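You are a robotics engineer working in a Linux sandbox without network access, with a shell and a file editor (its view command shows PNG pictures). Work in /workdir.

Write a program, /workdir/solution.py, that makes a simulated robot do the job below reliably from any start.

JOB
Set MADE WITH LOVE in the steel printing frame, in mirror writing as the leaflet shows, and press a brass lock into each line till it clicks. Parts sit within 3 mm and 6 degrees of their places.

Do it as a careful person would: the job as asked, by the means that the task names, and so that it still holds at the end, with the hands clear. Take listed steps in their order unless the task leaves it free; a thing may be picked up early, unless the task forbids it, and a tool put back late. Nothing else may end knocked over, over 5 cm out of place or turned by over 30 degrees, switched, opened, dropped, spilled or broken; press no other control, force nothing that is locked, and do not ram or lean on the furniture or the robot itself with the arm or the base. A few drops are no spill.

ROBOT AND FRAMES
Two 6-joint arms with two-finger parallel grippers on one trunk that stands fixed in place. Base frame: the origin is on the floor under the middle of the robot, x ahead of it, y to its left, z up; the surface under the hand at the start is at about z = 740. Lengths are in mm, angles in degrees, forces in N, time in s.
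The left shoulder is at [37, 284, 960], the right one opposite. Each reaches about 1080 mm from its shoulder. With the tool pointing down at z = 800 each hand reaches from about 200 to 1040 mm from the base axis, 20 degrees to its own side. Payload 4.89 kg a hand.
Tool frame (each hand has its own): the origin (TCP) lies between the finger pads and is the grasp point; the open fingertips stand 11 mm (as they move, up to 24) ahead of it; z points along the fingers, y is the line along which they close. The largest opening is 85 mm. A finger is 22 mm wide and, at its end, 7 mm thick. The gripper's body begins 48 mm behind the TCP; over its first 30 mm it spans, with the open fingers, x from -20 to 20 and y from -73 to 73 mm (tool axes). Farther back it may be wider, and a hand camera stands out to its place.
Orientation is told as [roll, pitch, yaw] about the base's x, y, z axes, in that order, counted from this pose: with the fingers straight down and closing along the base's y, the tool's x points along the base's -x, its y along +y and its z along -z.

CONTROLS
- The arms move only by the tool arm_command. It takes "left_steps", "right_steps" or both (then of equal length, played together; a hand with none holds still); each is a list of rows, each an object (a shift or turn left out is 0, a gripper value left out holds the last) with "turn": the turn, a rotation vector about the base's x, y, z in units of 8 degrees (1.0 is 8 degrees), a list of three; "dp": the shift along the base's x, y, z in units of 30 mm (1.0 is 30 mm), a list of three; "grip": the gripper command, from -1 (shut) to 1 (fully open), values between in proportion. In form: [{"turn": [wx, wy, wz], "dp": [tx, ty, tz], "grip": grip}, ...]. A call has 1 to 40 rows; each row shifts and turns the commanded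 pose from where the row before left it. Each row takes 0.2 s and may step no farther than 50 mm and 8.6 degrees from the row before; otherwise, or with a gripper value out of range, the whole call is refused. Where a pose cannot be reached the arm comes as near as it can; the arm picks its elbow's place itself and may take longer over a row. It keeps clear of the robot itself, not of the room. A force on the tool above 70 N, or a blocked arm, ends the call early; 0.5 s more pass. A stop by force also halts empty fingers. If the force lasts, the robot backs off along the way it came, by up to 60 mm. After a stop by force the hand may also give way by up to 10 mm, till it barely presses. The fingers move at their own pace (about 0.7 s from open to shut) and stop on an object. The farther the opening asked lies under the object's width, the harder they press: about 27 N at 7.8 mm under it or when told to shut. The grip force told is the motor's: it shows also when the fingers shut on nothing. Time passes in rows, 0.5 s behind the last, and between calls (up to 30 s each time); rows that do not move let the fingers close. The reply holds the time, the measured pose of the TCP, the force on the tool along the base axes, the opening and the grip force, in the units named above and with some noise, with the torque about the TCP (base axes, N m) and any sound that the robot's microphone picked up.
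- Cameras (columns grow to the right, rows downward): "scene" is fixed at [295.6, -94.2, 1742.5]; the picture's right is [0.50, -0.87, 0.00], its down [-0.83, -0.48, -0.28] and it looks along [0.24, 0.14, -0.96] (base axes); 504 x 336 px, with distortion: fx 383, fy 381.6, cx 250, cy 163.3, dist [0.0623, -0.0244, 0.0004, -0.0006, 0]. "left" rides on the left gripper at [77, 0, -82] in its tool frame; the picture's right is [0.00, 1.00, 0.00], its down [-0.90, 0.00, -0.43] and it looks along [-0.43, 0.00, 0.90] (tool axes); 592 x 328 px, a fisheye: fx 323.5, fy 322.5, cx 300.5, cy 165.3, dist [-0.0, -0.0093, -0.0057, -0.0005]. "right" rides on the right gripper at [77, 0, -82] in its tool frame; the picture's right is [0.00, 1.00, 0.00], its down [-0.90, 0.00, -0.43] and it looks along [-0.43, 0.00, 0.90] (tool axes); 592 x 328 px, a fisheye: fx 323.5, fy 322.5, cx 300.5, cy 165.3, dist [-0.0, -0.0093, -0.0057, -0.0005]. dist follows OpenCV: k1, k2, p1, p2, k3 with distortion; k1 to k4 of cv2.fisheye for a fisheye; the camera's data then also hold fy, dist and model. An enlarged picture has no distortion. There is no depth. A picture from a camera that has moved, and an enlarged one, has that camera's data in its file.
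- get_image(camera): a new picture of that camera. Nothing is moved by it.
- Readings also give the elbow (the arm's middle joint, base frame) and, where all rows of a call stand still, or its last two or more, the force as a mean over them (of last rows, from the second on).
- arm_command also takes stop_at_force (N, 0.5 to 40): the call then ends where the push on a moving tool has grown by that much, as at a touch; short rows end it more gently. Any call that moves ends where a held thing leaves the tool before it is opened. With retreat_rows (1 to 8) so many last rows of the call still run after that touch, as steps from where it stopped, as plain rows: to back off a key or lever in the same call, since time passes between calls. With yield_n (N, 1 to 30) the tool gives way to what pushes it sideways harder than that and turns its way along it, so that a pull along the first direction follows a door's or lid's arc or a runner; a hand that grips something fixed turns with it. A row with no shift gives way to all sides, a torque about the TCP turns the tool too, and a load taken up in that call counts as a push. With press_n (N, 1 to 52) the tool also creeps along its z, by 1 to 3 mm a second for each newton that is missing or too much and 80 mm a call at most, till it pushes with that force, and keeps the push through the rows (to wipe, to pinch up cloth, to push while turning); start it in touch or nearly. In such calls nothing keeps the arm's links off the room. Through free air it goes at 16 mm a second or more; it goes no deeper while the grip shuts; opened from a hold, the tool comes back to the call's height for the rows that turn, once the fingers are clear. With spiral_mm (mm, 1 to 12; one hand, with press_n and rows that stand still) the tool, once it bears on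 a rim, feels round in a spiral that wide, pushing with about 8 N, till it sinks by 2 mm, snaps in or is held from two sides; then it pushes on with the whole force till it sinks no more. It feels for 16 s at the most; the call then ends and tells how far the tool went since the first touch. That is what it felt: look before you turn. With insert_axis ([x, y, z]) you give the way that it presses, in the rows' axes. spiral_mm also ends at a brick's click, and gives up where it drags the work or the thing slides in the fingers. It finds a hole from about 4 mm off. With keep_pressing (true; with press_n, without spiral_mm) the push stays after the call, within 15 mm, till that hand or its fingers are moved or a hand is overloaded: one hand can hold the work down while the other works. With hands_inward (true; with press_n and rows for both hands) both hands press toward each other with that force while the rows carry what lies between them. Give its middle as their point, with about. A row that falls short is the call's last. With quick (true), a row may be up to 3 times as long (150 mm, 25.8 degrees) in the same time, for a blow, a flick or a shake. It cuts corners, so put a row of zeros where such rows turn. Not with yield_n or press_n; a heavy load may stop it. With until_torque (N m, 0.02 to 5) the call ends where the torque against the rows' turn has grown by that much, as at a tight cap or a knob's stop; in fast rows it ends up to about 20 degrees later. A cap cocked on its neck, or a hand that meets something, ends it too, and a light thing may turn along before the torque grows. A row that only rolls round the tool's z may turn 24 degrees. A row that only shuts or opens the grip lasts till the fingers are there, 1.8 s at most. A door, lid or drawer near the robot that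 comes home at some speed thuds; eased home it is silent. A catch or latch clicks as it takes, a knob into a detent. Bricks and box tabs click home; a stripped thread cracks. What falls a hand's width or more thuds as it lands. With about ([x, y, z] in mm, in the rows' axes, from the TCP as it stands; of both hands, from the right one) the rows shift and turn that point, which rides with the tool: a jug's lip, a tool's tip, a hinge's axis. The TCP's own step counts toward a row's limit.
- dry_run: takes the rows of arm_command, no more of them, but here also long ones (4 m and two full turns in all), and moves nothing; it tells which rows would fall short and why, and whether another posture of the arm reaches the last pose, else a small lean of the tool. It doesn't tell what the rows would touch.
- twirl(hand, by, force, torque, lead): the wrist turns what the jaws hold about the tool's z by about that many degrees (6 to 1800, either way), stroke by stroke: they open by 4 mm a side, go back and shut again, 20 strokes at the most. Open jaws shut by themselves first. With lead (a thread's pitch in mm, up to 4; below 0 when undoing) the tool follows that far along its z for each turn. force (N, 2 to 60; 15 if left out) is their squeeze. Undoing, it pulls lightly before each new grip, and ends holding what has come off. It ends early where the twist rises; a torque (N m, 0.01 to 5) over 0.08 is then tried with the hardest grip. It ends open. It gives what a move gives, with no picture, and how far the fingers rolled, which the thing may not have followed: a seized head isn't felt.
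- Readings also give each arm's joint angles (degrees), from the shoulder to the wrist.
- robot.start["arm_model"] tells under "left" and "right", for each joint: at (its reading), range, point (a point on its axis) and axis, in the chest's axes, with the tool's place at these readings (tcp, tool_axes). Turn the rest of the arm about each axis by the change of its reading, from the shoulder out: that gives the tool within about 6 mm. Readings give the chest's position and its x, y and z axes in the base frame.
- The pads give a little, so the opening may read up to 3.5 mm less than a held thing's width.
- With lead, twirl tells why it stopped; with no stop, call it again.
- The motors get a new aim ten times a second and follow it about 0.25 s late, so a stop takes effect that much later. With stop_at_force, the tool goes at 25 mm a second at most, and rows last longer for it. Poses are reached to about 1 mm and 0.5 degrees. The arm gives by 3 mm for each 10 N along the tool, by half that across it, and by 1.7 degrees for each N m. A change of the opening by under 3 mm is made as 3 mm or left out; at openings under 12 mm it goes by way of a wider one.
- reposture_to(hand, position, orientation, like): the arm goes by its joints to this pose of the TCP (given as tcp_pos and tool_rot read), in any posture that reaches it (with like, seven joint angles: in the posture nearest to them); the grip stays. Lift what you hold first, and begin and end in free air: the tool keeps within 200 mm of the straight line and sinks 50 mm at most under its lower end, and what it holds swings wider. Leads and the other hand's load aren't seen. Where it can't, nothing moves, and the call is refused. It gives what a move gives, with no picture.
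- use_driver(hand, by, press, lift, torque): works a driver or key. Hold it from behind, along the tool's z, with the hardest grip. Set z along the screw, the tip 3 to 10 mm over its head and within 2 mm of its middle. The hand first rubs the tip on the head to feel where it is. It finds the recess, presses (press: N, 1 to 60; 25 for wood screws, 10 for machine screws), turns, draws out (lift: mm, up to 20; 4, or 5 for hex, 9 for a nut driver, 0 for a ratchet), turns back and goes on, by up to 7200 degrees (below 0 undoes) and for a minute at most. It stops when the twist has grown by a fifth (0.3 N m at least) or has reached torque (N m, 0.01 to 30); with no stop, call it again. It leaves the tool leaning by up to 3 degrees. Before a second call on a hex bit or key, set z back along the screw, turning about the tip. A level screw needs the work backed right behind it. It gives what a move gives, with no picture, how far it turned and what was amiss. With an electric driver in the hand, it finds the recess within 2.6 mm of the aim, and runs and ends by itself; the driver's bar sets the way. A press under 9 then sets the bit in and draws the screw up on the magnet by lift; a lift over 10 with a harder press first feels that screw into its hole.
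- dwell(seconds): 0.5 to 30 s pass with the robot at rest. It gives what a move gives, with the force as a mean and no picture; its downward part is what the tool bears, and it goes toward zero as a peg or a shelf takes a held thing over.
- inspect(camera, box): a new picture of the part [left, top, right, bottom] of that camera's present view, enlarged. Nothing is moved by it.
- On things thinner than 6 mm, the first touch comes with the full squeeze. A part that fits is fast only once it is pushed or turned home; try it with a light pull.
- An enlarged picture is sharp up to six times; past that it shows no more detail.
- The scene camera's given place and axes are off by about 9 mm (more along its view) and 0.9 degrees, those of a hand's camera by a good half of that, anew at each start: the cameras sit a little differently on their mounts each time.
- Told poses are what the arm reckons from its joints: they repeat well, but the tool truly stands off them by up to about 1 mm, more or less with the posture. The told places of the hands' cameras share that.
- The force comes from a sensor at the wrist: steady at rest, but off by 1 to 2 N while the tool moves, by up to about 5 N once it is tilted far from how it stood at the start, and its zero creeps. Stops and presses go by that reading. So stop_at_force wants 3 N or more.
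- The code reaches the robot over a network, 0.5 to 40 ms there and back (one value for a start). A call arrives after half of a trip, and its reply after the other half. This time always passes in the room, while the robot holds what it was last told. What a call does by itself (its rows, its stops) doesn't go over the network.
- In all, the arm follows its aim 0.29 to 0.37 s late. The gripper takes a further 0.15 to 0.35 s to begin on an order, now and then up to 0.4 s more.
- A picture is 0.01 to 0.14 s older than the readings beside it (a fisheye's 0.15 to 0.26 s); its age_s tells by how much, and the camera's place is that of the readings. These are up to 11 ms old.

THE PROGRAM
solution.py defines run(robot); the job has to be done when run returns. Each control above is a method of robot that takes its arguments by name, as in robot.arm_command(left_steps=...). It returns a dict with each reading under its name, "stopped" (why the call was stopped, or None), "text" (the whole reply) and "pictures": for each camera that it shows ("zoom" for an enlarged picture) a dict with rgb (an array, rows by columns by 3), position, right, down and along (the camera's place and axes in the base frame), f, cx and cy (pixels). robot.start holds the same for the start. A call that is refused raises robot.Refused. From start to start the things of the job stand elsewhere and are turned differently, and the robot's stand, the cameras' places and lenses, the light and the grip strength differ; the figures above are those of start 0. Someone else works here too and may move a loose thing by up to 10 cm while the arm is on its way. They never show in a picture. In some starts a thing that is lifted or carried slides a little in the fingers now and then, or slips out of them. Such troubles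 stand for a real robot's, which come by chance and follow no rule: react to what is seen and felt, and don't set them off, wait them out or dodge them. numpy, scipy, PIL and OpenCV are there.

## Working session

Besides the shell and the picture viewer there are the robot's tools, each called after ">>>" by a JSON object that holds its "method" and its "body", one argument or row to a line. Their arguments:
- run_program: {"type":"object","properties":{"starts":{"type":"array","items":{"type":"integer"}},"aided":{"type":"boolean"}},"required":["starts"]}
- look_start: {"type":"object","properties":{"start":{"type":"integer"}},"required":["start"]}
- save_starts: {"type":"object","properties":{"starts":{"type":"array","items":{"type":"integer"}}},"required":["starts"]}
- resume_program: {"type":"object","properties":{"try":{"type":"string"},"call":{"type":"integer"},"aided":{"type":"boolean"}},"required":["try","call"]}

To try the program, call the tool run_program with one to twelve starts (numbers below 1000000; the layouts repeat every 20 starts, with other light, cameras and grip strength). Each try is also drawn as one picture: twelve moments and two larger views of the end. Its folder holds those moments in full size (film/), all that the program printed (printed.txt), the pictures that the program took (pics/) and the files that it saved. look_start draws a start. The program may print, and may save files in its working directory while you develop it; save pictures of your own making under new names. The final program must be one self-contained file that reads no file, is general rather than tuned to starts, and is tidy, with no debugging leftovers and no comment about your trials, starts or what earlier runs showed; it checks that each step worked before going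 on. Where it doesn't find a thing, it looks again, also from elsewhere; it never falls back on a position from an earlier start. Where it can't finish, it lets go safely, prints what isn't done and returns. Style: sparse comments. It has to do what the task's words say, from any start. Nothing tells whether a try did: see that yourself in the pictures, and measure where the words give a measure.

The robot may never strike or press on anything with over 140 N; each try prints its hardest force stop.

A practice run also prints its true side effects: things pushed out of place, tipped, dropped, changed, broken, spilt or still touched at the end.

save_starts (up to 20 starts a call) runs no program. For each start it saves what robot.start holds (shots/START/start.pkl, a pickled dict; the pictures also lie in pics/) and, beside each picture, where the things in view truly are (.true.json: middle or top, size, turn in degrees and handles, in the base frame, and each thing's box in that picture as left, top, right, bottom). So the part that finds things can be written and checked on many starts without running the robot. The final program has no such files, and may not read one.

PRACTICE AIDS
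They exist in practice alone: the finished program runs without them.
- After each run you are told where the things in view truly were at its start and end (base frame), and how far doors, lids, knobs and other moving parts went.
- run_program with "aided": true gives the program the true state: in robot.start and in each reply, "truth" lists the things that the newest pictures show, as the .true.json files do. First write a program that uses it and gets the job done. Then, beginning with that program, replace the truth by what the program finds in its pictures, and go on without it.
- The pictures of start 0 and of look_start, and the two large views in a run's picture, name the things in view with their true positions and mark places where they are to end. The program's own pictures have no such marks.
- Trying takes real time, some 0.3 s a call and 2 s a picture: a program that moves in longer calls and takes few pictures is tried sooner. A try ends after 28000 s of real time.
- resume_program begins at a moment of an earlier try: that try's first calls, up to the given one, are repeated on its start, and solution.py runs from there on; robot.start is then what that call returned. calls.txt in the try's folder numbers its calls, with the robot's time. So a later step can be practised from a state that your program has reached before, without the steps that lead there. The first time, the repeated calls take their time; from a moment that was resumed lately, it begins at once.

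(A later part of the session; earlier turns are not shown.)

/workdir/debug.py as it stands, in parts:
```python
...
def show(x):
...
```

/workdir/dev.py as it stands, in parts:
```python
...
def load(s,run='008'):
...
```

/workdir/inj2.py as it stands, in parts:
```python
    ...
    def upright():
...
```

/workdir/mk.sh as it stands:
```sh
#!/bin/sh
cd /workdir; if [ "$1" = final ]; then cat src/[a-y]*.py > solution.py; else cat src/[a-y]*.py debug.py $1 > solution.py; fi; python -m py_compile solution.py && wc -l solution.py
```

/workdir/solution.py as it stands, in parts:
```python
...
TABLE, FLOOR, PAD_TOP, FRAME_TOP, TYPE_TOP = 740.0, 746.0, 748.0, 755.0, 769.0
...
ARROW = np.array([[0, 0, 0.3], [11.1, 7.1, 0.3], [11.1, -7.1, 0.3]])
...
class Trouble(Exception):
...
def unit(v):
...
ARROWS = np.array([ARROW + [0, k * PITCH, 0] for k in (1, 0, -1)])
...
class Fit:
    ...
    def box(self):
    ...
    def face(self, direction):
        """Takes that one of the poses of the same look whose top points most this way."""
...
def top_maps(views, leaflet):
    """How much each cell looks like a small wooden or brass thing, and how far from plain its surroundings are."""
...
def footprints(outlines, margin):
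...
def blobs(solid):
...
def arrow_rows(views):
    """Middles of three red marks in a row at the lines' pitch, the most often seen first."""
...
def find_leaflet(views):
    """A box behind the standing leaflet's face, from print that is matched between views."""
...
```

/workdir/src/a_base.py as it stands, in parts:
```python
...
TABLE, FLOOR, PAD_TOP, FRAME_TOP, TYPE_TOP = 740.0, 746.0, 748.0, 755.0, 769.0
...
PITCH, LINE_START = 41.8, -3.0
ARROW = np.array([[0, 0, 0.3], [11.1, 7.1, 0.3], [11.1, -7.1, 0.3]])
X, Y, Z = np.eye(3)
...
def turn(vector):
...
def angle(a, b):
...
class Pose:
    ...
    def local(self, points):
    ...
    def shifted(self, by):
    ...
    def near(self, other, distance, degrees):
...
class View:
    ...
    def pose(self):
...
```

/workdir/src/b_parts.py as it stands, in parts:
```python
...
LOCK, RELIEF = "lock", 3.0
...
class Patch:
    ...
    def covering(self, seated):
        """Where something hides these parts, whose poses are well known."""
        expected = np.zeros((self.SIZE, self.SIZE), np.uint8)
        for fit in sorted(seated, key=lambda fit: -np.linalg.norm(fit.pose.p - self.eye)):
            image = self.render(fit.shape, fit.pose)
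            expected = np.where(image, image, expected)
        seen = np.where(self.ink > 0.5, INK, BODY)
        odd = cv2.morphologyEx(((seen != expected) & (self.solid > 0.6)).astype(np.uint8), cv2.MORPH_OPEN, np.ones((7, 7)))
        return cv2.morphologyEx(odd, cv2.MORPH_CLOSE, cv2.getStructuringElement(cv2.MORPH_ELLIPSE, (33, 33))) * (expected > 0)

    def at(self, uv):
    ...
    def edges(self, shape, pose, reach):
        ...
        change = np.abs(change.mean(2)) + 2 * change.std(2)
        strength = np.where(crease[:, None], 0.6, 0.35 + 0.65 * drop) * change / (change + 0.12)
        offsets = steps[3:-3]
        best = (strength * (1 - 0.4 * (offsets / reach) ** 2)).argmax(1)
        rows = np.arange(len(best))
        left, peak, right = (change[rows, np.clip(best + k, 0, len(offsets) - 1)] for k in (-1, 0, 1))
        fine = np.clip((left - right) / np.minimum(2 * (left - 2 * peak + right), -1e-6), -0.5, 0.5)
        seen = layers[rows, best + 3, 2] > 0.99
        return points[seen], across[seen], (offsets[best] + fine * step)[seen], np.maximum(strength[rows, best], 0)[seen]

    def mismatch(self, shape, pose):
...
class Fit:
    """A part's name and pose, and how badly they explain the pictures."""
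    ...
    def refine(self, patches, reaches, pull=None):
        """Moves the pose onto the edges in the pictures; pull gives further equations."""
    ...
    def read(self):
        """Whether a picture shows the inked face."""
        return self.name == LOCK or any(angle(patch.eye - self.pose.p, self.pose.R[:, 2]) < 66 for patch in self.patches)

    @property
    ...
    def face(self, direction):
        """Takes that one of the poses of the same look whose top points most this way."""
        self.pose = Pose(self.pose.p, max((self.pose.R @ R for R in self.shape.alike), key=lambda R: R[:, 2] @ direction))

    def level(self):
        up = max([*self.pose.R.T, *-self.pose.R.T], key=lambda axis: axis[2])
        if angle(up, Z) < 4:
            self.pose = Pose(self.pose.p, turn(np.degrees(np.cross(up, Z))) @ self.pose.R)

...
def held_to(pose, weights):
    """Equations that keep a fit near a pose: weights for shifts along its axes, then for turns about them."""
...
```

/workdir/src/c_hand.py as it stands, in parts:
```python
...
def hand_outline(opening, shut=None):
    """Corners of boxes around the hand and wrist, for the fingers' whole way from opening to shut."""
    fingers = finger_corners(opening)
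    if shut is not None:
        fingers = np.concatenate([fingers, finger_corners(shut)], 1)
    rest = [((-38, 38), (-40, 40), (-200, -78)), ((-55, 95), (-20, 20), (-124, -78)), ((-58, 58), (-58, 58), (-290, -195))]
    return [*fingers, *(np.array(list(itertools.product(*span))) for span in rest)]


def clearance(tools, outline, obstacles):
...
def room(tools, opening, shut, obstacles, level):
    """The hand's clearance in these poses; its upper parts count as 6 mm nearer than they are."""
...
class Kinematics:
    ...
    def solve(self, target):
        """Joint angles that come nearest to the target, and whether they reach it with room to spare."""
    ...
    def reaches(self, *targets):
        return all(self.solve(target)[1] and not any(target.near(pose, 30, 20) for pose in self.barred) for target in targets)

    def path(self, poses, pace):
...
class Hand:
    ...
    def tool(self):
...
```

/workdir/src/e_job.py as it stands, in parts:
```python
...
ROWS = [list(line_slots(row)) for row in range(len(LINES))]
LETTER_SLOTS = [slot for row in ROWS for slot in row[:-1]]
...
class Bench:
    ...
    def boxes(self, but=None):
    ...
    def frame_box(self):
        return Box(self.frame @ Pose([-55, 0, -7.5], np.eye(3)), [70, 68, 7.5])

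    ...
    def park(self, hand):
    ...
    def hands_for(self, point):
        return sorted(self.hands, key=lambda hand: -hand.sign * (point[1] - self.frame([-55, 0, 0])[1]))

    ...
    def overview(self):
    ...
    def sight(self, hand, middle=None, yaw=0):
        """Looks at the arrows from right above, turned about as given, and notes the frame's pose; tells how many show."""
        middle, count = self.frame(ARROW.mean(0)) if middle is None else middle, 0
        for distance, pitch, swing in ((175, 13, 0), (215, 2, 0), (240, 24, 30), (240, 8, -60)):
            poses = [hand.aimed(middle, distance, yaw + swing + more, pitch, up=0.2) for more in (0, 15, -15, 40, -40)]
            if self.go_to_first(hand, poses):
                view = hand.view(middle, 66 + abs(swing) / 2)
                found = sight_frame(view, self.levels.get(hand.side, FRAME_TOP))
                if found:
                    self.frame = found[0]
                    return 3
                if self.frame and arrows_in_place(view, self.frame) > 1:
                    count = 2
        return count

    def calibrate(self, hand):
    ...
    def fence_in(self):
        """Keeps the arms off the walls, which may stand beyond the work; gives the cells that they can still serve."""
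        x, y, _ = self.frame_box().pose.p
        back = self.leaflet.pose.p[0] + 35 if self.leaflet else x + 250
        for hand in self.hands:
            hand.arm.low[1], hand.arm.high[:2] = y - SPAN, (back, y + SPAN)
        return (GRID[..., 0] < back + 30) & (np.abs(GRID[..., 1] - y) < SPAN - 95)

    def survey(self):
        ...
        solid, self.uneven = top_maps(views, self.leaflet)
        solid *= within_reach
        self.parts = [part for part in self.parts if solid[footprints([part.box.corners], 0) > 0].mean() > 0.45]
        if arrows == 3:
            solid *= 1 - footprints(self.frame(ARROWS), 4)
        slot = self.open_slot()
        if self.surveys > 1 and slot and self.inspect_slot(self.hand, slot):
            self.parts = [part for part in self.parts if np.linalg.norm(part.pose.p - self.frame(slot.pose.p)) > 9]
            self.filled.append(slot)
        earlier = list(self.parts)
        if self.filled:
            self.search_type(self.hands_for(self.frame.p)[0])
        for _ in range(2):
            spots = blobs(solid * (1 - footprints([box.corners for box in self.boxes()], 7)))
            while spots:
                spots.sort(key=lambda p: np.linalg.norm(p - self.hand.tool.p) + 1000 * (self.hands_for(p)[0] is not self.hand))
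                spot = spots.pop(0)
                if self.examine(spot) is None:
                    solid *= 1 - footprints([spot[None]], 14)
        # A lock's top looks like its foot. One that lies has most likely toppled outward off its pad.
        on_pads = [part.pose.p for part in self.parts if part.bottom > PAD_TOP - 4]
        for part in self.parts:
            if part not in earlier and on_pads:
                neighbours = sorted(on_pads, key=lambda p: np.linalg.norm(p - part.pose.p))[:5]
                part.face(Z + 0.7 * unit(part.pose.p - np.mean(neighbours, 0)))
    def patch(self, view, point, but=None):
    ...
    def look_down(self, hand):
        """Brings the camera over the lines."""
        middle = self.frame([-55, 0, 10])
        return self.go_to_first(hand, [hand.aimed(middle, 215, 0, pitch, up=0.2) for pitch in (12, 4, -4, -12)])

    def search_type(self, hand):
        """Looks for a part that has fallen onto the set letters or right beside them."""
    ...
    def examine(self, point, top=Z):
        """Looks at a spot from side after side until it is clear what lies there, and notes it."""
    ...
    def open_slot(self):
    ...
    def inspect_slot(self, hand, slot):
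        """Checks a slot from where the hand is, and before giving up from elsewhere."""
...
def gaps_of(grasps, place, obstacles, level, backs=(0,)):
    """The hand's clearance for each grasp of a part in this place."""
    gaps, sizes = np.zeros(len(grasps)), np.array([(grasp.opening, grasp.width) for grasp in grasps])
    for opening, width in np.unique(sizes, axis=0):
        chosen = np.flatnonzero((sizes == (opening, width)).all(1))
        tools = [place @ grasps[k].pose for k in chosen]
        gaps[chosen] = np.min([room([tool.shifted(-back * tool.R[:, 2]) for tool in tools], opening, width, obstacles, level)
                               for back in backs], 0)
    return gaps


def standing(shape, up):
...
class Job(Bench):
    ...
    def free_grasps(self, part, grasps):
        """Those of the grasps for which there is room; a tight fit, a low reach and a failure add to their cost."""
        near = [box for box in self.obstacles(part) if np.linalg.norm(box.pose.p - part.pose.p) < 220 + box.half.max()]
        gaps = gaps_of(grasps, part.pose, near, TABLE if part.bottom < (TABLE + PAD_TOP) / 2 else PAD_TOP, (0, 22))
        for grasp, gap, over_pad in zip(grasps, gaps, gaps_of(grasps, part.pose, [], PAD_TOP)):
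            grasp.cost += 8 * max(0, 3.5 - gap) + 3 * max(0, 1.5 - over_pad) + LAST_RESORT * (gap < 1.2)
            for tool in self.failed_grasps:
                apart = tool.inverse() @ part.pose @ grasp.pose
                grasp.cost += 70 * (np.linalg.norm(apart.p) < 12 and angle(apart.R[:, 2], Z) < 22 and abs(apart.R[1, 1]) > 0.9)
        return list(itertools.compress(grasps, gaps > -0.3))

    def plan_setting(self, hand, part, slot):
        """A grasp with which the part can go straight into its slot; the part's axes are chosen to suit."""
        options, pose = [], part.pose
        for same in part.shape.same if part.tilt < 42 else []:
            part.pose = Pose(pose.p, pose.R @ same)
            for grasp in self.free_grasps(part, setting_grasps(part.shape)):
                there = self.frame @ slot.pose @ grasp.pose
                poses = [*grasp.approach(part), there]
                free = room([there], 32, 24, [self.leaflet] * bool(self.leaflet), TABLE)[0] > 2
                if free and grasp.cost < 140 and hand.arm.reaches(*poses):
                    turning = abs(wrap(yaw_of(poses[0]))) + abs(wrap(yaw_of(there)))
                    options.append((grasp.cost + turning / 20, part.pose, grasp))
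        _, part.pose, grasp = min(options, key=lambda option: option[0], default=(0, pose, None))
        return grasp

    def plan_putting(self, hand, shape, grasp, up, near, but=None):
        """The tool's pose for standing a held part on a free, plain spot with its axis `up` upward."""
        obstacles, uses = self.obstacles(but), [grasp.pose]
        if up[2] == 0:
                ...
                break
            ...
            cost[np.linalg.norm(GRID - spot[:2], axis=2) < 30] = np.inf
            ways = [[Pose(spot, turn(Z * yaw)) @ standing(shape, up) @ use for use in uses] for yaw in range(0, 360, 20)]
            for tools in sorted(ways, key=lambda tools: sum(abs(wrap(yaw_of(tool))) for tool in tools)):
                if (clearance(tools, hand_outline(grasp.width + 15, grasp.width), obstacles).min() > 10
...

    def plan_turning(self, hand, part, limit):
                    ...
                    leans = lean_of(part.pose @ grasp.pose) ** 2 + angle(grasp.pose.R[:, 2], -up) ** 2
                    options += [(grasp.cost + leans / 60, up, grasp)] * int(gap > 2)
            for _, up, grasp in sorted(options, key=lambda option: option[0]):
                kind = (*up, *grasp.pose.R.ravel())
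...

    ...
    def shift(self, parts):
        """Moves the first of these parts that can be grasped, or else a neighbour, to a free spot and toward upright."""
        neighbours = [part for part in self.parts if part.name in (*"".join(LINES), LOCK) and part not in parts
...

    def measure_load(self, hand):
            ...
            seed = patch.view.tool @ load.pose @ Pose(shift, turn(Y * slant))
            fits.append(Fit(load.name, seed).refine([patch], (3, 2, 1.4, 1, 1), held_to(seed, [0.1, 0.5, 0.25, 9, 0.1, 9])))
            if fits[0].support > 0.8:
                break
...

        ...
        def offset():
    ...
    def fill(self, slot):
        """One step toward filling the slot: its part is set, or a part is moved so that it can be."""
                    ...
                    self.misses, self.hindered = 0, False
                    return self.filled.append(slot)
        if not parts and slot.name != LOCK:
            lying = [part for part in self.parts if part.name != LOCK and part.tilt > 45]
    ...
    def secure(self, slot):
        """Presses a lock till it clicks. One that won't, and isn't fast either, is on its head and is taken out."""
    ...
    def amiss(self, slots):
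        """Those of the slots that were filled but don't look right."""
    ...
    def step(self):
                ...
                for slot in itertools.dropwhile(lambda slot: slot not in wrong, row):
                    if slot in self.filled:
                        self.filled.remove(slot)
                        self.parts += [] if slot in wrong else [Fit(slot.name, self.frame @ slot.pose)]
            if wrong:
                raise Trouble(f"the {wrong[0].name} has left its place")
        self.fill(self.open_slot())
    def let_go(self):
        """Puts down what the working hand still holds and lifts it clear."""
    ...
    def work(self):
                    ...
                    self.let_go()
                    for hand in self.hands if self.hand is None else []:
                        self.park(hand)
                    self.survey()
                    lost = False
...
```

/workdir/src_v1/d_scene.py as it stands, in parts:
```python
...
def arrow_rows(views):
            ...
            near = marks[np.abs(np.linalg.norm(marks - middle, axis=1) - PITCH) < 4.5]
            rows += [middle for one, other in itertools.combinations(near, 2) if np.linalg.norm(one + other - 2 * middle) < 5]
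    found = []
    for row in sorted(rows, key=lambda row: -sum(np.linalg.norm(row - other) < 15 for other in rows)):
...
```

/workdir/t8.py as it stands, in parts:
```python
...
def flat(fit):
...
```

```bash
cd /workdir && python - <<'E'
def edit(p,pairs):
    s=open(p).read()
    for a,b in pairs:
        assert s.count(a)>=1,a; s=s.replace(a,b)
    open(p,'w').write(s)
edit('src/a_base.py',[("ARROW = np.array(","FRAME_MIDDLE = np.array([-55.0, 0, 0])\nARROW = np.array(")])
edit('src/b_parts.py',[
("""        odd = cv2.morphologyEx(((seen != expected) & (self.solid > 0.6)).astype(np.uint8), cv2.MORPH_OPEN, np.ones((7, 7)))
        return cv2.morphologyEx(odd, cv2.MORPH_CLOSE, cv2.getStructuringElement(cv2.MORPH_ELLIPSE, (33, 33))) * (expected > 0)
""","""        odd = ((seen != expected) & (self.solid > 0.6)).astype(np.uint8)
        odd = cv2.morphologyEx(odd, cv2.MORPH_OPEN, np.ones((7, 7)))
        odd = cv2.morphologyEx(odd, cv2.MORPH_CLOSE, cv2.getStructuringElement(cv2.MORPH_ELLIPSE, (33, 33)))
        return odd * (expected > 0)
"""),
("""        return points[seen], across[seen], (offsets[best] + fine * step)[seen], np.maximum(strength[rows, best], 0)[seen]
""","""        offset, clarity = offsets[best] + fine * step, np.maximum(strength[rows, best], 0)
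        return points[seen], across[seen], offset[seen], clarity[seen]
"""),
("""        return self.name == LOCK or any(angle(patch.eye - self.pose.p, self.pose.R[:, 2]) < 66 for patch in self.patches)
""","""        return self.name == LOCK or any(angle(self.pose.local(patch.eye), Z) < 66 for patch in self.patches)
"""),
("""        self.pose = Pose(self.pose.p, max((self.pose.R @ R for R in self.shape.alike), key=lambda R: R[:, 2] @ direction))
""","""        choices = [self.pose.R @ R for R in self.shape.alike]
        self.pose = Pose(self.pose.p, max(choices, key=lambda R: R[:, 2] @ direction))
"""),
("    def level(self):\n","    def level(self):\n        \"\"\"Sets a part that is nearly flat on a face quite flat.\"\"\"\n"),
])
edit('src/c_hand.py',[
("""    rest = [((-38, 38), (-40, 40), (-200, -78)), ((-55, 95), (-20, 20), (-124, -78)), ((-58, 58), (-58, 58), (-290, -195))]
""","""    rest = [((-38, 38), (-40, 40), (-200, -78)),
            ((-55, 95), (-20, 20), (-124, -78)),
            ((-58, 58), (-58, 58), (-290, -195))]
"""),
("""        return all(self.solve(target)[1] and not any(target.near(pose, 30, 20) for pose in self.barred) for target in targets)
""","""        barred = any(target.near(pose, 30, 20) for target in targets for pose in self.barred)
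        return not barred and all(self.solve(target)[1] for target in targets)
""")])
edit('src/d_scene.py',[
("""            rows += [middle for one, other in itertools.combinations(near, 2) if np.linalg.norm(one + other - 2 * middle) < 5]
""","""            rows += [middle for ends in itertools.combinations(near, 2) if np.linalg.norm(sum(ends) - 2 * middle) < 5]
""")])
edit('src/e_job.py',[
("Looks at the arrows from right above, turned about as given, and notes the frame's pose; tells how many show.","Looks at the arrows from above, turned about as given, and notes the frame's pose; tells how many show."),
("""                spots.sort(key=lambda p: np.linalg.norm(p - self.hand.tool.p) + 1000 * (self.hands_for(p)[0] is not self.hand))
""","""                spots.sort(key=lambda p: (self.hands_for(p)[0] is not self.hand, np.linalg.norm(p - self.hand.tool.p)))
"""),
("""        gaps[chosen] = np.min([room([tool.shifted(-back * tool.R[:, 2]) for tool in tools], opening, width, obstacles, level)
                               for back in backs], 0)
""","""        stages = [[tool.shifted(-back * tool.R[:, 2]) for tool in tools] for back in backs]
        gaps[chosen] = np.min([room(stage, opening, width, obstacles, level) for stage in stages], 0)
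"""),
("""                grasp.cost += 70 * (np.linalg.norm(apart.p) < 12 and angle(apart.R[:, 2], Z) < 22 and abs(apart.R[1, 1]) > 0.9)
""","""                if np.linalg.norm(apart.p) < 12 and angle(apart.R[:, 2], Z) < 22 and abs(apart.R[1, 1]) > 0.9:
                    grasp.cost += 70
"""),
("""            ways = [[Pose(spot, turn(Z * yaw)) @ standing(shape, up) @ use for use in uses] for yaw in range(0, 360, 20)]
""","""            places = [Pose(spot, turn(Z * yaw)) @ standing(shape, up) for yaw in range(0, 360, 20)]
            ways = [[place @ use for use in uses] for place in places]
"""),
("Moves the first of these parts that can be grasped, or else a neighbour, to a free spot and toward upright.","Moves the first of these parts that can be grasped, or a neighbour, to a free spot and toward upright."),
("""            fits.append(Fit(load.name, seed).refine([patch], (3, 2, 1.4, 1, 1), held_to(seed, [0.1, 0.5, 0.25, 9, 0.1, 9])))
""","""            in_fingers = held_to(seed, [0.1, 0.5, 0.25, 9, 0.1, 9])
            fits.append(Fit(load.name, seed).refine([patch], (3, 2, 1.4, 1, 1), in_fingers))
"""),
("Pose([-55, 0, -7.5], np.eye(3))","Pose(FRAME_MIDDLE - 7.5 * Z, np.eye(3))"),
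("self.frame([-55, 0, 0])","self.frame(FRAME_MIDDLE)"),
("self.frame([-55, 0, 10])","self.frame(FRAME_MIDDLE + 10 * Z)"),
("x, y, _ = self.frame_box().pose.p","x, y, _ = self.frame(FRAME_MIDDLE)"),
("""                free = room([there], 32, 24, [self.leaflet] * bool(self.leaflet), TABLE)[0] > 2
""","""                free = not self.leaflet or room([there], 32, 24, [self.leaflet], TABLE)[0] > 2
"""),
("""                    options += [(grasp.cost + leans / 60, up, grasp)] * int(gap > 2)
""","""                    if gap > 2:
                        options.append((grasp.cost + leans / 60, up, grasp))
"""),
("""                    for hand in self.hands if self.hand is None else []:
                        self.park(hand)
""","""                    if self.hand is None:
                        for hand in self.hands:
                            self.park(hand)
"""),
("""                    if slot in self.filled:
                        self.filled.remove(slot)
                        self.parts += [] if slot in wrong else [Fit(slot.name, self.frame @ slot.pose)]
""","""                    if slot in self.filled:
                        self.filled.remove(slot)
                        if slot not in wrong:
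                            self.parts.append(Fit(slot.name, self.frame @ slot.pose))
"""),
("""                    return self.filled.append(slot)
""","""                    self.filled.append(slot)
                    return
"""),
])
E
./mk.sh final; awk 'length>120 {print FILENAME":"FNR": "$0}' src/*.py; sed -n '/def survey/,/def patch/p;/    def fill(/,$p' src/e_job.py
```

```text
1589 solution.py
    def survey(self):
        """Finds the frame, the leaflet and all loose parts; what is still in its place isn't examined again."""
        views = self.overview()
        self.leaflet = self.leaflet or find_leaflet(views)
        spots = ([self.frame(ARROW.mean(0))] if self.frame else []) + arrow_rows(views)[:3]
        arrows = next(filter(None, (self.sight(self.hand, spot) for spot in spots)), 0)
        if not arrows:
            raise Trouble("the frame was not found")
        within_reach = self.fence_in()
        for hand in self.hands[::-1]:
            if hand.side not in self.levels:
                self.calibrate(hand)
        self.leaflet = find_leaflet(views) or self.leaflet
        solid, self.uneven = top_maps(views, self.leaflet)
        solid *= within_reach
        self.parts = [part for part in self.parts if solid[footprints([part.box.corners], 0) > 0].mean() > 0.45]
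        if arrows == 3:
            solid *= 1 - footprints(self.frame(ARROWS), 4)
        slot = self.open_slot()
        if self.surveys > 1 and slot and self.inspect_slot(self.hand, slot):
            self.parts = [part for part in self.parts if np.linalg.norm(part.pose.p - self.frame(slot.pose.p)) > 9]
            self.filled.append(slot)
        earlier = list(self.parts)
        if self.filled:
            self.search_type(self.hands_for(self.frame.p)[0])
        for _ in range(2):
            spots = blobs(solid * (1 - footprints([box.corners for box in self.boxes()], 7)))
            while spots:
                spots.sort(key=lambda p: (self.hands_for(p)[0] is not self.hand, np.linalg.norm(p - self.hand.tool.p)))
                spot = spots.pop(0)
                if self.examine(spot) is None:
                    solid *= 1 - footprints([spot[None]], 14)
        # A lock's top looks like its foot. One that lies has most likely toppled outward off its pad.
        on_pads = [part.pose.p for part in self.parts if part.bottom > PAD_TOP - 4]
        for part in self.parts:
            if part not in earlier and on_pads:
                neighbours = sorted(on_pads, key=lambda p: np.linalg.norm(p - part.pose.p))[:5]
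                part.face(Z + 0.7 * unit(part.pose.p - np.mean(neighbours, 0)))

    def patch(self, view, point, but=None):
    def fill(self, slot):
        """One step toward filling the slot: its part is set, or a part is moved so that it can be."""
        goal = self.frame @ slot.pose
        way = [CORNERS * (slot.shape.half + [6, 14, 25]) + [-7, 0, 25]]
        blocking = [part for part in self.parts if clearance([goal], way, [part.box])[0] < 0]
        parts = [part for part in self.parts if part.name == slot.name and part.read]
        parts.sort(key=lambda part: (part.bottom < FRAME_TOP - 3, not part.sure, part.tilt))
        for part in parts:
            for hand in self.hands_for(part.pose.p):
                grasp = all(other is part for other in blocking) and self.plan_setting(hand, part, slot)
                if grasp:
                    self.pick(hand, part, grasp)
                    self.set_in(hand, slot)
                    if not self.inspect_slot(hand, slot):
                        raise Trouble(f"the {slot.name} does not sit in its place")
                    self.misses, self.hindered = 0, False
                    self.filled.append(slot)
                    return
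        if not parts and slot.name != LOCK:
            lying = [part for part in self.parts if part.name != LOCK and part.tilt > 45]
            doubtful = [part for part in lying if not part.sure or self.misses > 1]
            parts = sorted(doubtful, key=lambda part: abs(part.shape.half[0] - slot.shape.half[0]) + 9 * part.sure)
        if not blocking and not parts:
            self.misses += 1
            self.parts = self.parts if self.misses % 2 else []
            raise Trouble(f"no {slot.name} was found")
        self.shift(blocking or parts)

    def secure(self, slot):
        """Presses a lock till it clicks. One that won't, and isn't fast either, is on its head and is taken out."""
        hand, lock = self.hand, Fit(LOCK, self.frame @ slot.pose)
        grasp = min(setting_grasps(lock.shape)[2:], key=lambda grasp: abs(wrap(yaw_of(lock.pose @ grasp.pose))))
        if not any(hand.clicked for hand in self.hands):
            top = lock.pose @ Pose([-5.5, 0, lock.shape.half[2] + tip_reach(0)], grasp.pose.R)
            hand.grip(0)
            self.travel(hand, top.shifted(30 * Z))
            hand.feel(top.shifted(-3 * Z), 5, 2.5)
            for force in (30, 45):
                if not hand.clicked and abs(hand.tool.p[2] - top.p[2]) < 4:
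                    hand.play([{}] * 8, press_n=force)
            self.rise(hand)
        if not any(hand.clicked for hand in self.hands):
            hand.grip(grasp.opening)
            self.travel(hand, grasp.approach(lock)[0])
            self.filled.remove(slot)
            if self.seize(hand, lock, grasp):
                hand.load.face(hand.tool.R.T @ -Z)
                return self.put_aside(hand)
            self.filled.append(slot)
        self.clicked.append(slot)
        for hand in self.hands:
            hand.clicked = False

    def amiss(self, slots):
        """Those of the slots that were filled but don't look right."""
        if not self.sight(self.hand):
            raise Trouble("the frame is not where it was seen")
        self.look_down(self.hand)
        return [slot for slot in slots if slot in self.filled and not self.inspect_slot(self.hand, slot)]

    def step(self):
        loose = [slot for slot in self.filled if slot.name == LOCK and slot not in self.clicked]
        if loose:
            return self.secure(loose[0])
        if self.hindered or (len(self.filled) == len(LETTER_SLOTS) and not self.clicked):
            self.hindered = False
            wrong = self.amiss([slot for row in ROWS for slot in row if row[-1] not in self.clicked])
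            for row in ROWS:
                for slot in itertools.dropwhile(lambda slot: slot not in wrong, row):
                    if slot in self.filled:
                        self.filled.remove(slot)
                        if slot not in wrong:
                            self.parts.append(Fit(slot.name, self.frame @ slot.pose))
            if wrong:
                raise Trouble(f"the {wrong[0].name} has left its place")
        self.fill(self.open_slot())

    def let_go(self):
        """Puts down what the working hand still holds and lifts it clear."""
        hand = self.hand
        if hand and hand.holds():
            self.rise(hand)
            self.put_aside(hand)
        elif hand:
            self.release(hand, 8)

    def work(self):
        idle, most, lost = 0, 0, True
        while len(self.clicked) < len(ROWS) and idle < PATIENCE:
            try:
                if lost:
                    self.let_go()
                    if self.hand is None:
                        for hand in self.hands:
                            self.park(hand)
                    self.survey()
                    lost = False
                self.step()
            except self.troubles as trouble:
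                print(f"Looking again: {trouble}.")
                lost = True
            progress = len(self.filled) + len(self.clicked)
            idle, most = (0, progress) if progress > most else (idle + 1, most)

    def finish(self):
        """Lets go, checks the frame, clears the hands, and tells what isn't done."""
        def check():
            for slot in self.amiss(SLOTS) if self.filled else []:
                self.filled.remove(slot)

        for action in (self.let_go, check, *[partial(self.park, hand) for hand in self.hands]):
            try:
                action()
            except self.troubles as trouble:
                print(f"While finishing: {trouble}.")
        return [f"the {slot.name} of {word}" for word, row in zip(LINES, ROWS) for slot in row
                if slot not in self.filled or (slot.name == LOCK and slot not in self.clicked)]


def run(robot):
    job = Job(robot)
    try:
        job.work()
    finally:
        missing = job.finish()
        print(f"Not done: {', '.join(missing)}." if missing else "MADE WITH LOVE is set and locked.")
```

```bash
cd /workdir && python - <<'E'
p='src/e_job.py'; s=open(p).read()
def rep(a,b):
    global s
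    assert s.count(a)==1,(s.count(a),a); s=s.replace(a,b)
a=s.index("    def survey(self):"); b=s.index("    def patch(self, view")
s=s[:a]+'''    def find_frame(self, views):
        """Sights the frame where it was, or where the views suggest; tells how many of its arrows show."""
        for spot in ([self.frame(ARROW.mean(0))] if self.frame else []) + arrow_rows(views)[:3]:
            arrows = self.sight(self.hand, spot)
            if arrows:
                return arrows
        raise Trouble("the frame was not found")

    def survey(self):
        """Finds the frame, the leaflet and all loose parts; what is still in its place isn't examined again."""
        views = self.overview()
        self.leaflet = self.leaflet or find_leaflet(views)
        if not self.leaflet and self.surveys < 3:
            raise Trouble("the leaflet was not found")
        arrows = self.find_frame(views)
        self.fence_in()
        for hand in self.hands[::-1]:
            if hand.side not in self.levels:
                self.calibrate(hand)
        self.leaflet = find_leaflet(views) or self.leaflet
        solid, self.uneven = top_maps(views, self.leaflet)
        solid *= self.fence_in()
        self.parts = [part for part in self.parts if solid[footprints([part.box.corners], 0) > 0].mean() > 0.45]
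        if arrows == 3:
            solid *= 1 - footprints(self.frame(ARROWS), 4)
        slot = self.open_slot()
        if self.surveys > 1 and slot and self.inspect_slot(self.hand, slot):
            self.parts = [part for part in self.parts if np.linalg.norm(part.pose.p - self.frame(slot.pose.p)) > 9]
            self.filled.append(slot)
        self.find_parts(solid)

    def find_parts(self, solid):
        """Examines all that the map shows and that isn't known yet."""
        known = len(self.parts)
        if self.filled:
            self.search_type(self.hands_for(self.frame.p)[0])
        for _ in range(2):
            spots = blobs(solid * (1 - footprints([box.corners for box in self.boxes()], 7)))
            while spots:
                spots.sort(key=lambda p: (self.hands_for(p)[0] is not self.hand, np.linalg.norm(p - self.hand.tool.p)))
                spot = spots.pop(0)
                if self.examine(spot) is None:
                    solid *= 1 - footprints([spot[None]], 14)
        # A lock's top looks like its foot. One that lies has most likely toppled outward off its pad.
        on_pads = [part.pose.p for part in self.parts if part.bottom > PAD_TOP - 4]
        for part in self.parts[known:] if on_pads else []:
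            neighbours = sorted(on_pads, key=lambda p: np.linalg.norm(p - part.pose.p))[:5]
            part.face(Z + 0.7 * unit(part.pose.p - np.mean(neighbours, 0)))

'''+s[b:]
a=s.index("    def step(self):"); b=s.index("    def let_go(self):")
s=s[:a]+'''    def proofread(self):
        """Checks the lines that aren't locked; from a wrong letter on, a line has to be set again."""
        self.hindered = False
        wrong = self.amiss([slot for row in ROWS for slot in row if row[-1] not in self.clicked])
        for row in ROWS:
            for slot in itertools.dropwhile(lambda slot: slot not in wrong, row):
                if slot in self.filled:
                    self.filled.remove(slot)
                    if slot not in wrong:
                        self.parts.append(Fit(slot.name, self.frame @ slot.pose))
        if wrong:
            raise Trouble(f"the {wrong[0].name} has left its place")

    def step(self):
        loose = [slot for slot in self.filled if slot.name == LOCK and slot not in self.clicked]
        if loose:
            return self.secure(loose[0])
        strays = any(np.abs(self.frame.local(part.pose.p) - FRAME_MIDDLE).max() < 70 for part in self.parts)
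        if not strays and (self.hindered or len(self.filled) == len(LETTER_SLOTS)):
            self.proofread()
        self.fill(self.open_slot())

'''+s[b:]
open(p,'w').write(s)
E
./mk.sh final; awk 'length>120 {print FILENAME":"FNR": "$0}' src/*.py; python -c "
import runpy; runpy.run_path('solution.py')"; grep -nE "open\(|pickle|truth|debug|start [0-9]" solution.py; cp solution.py final_v1.py
```

```text
1604 solution.py
```

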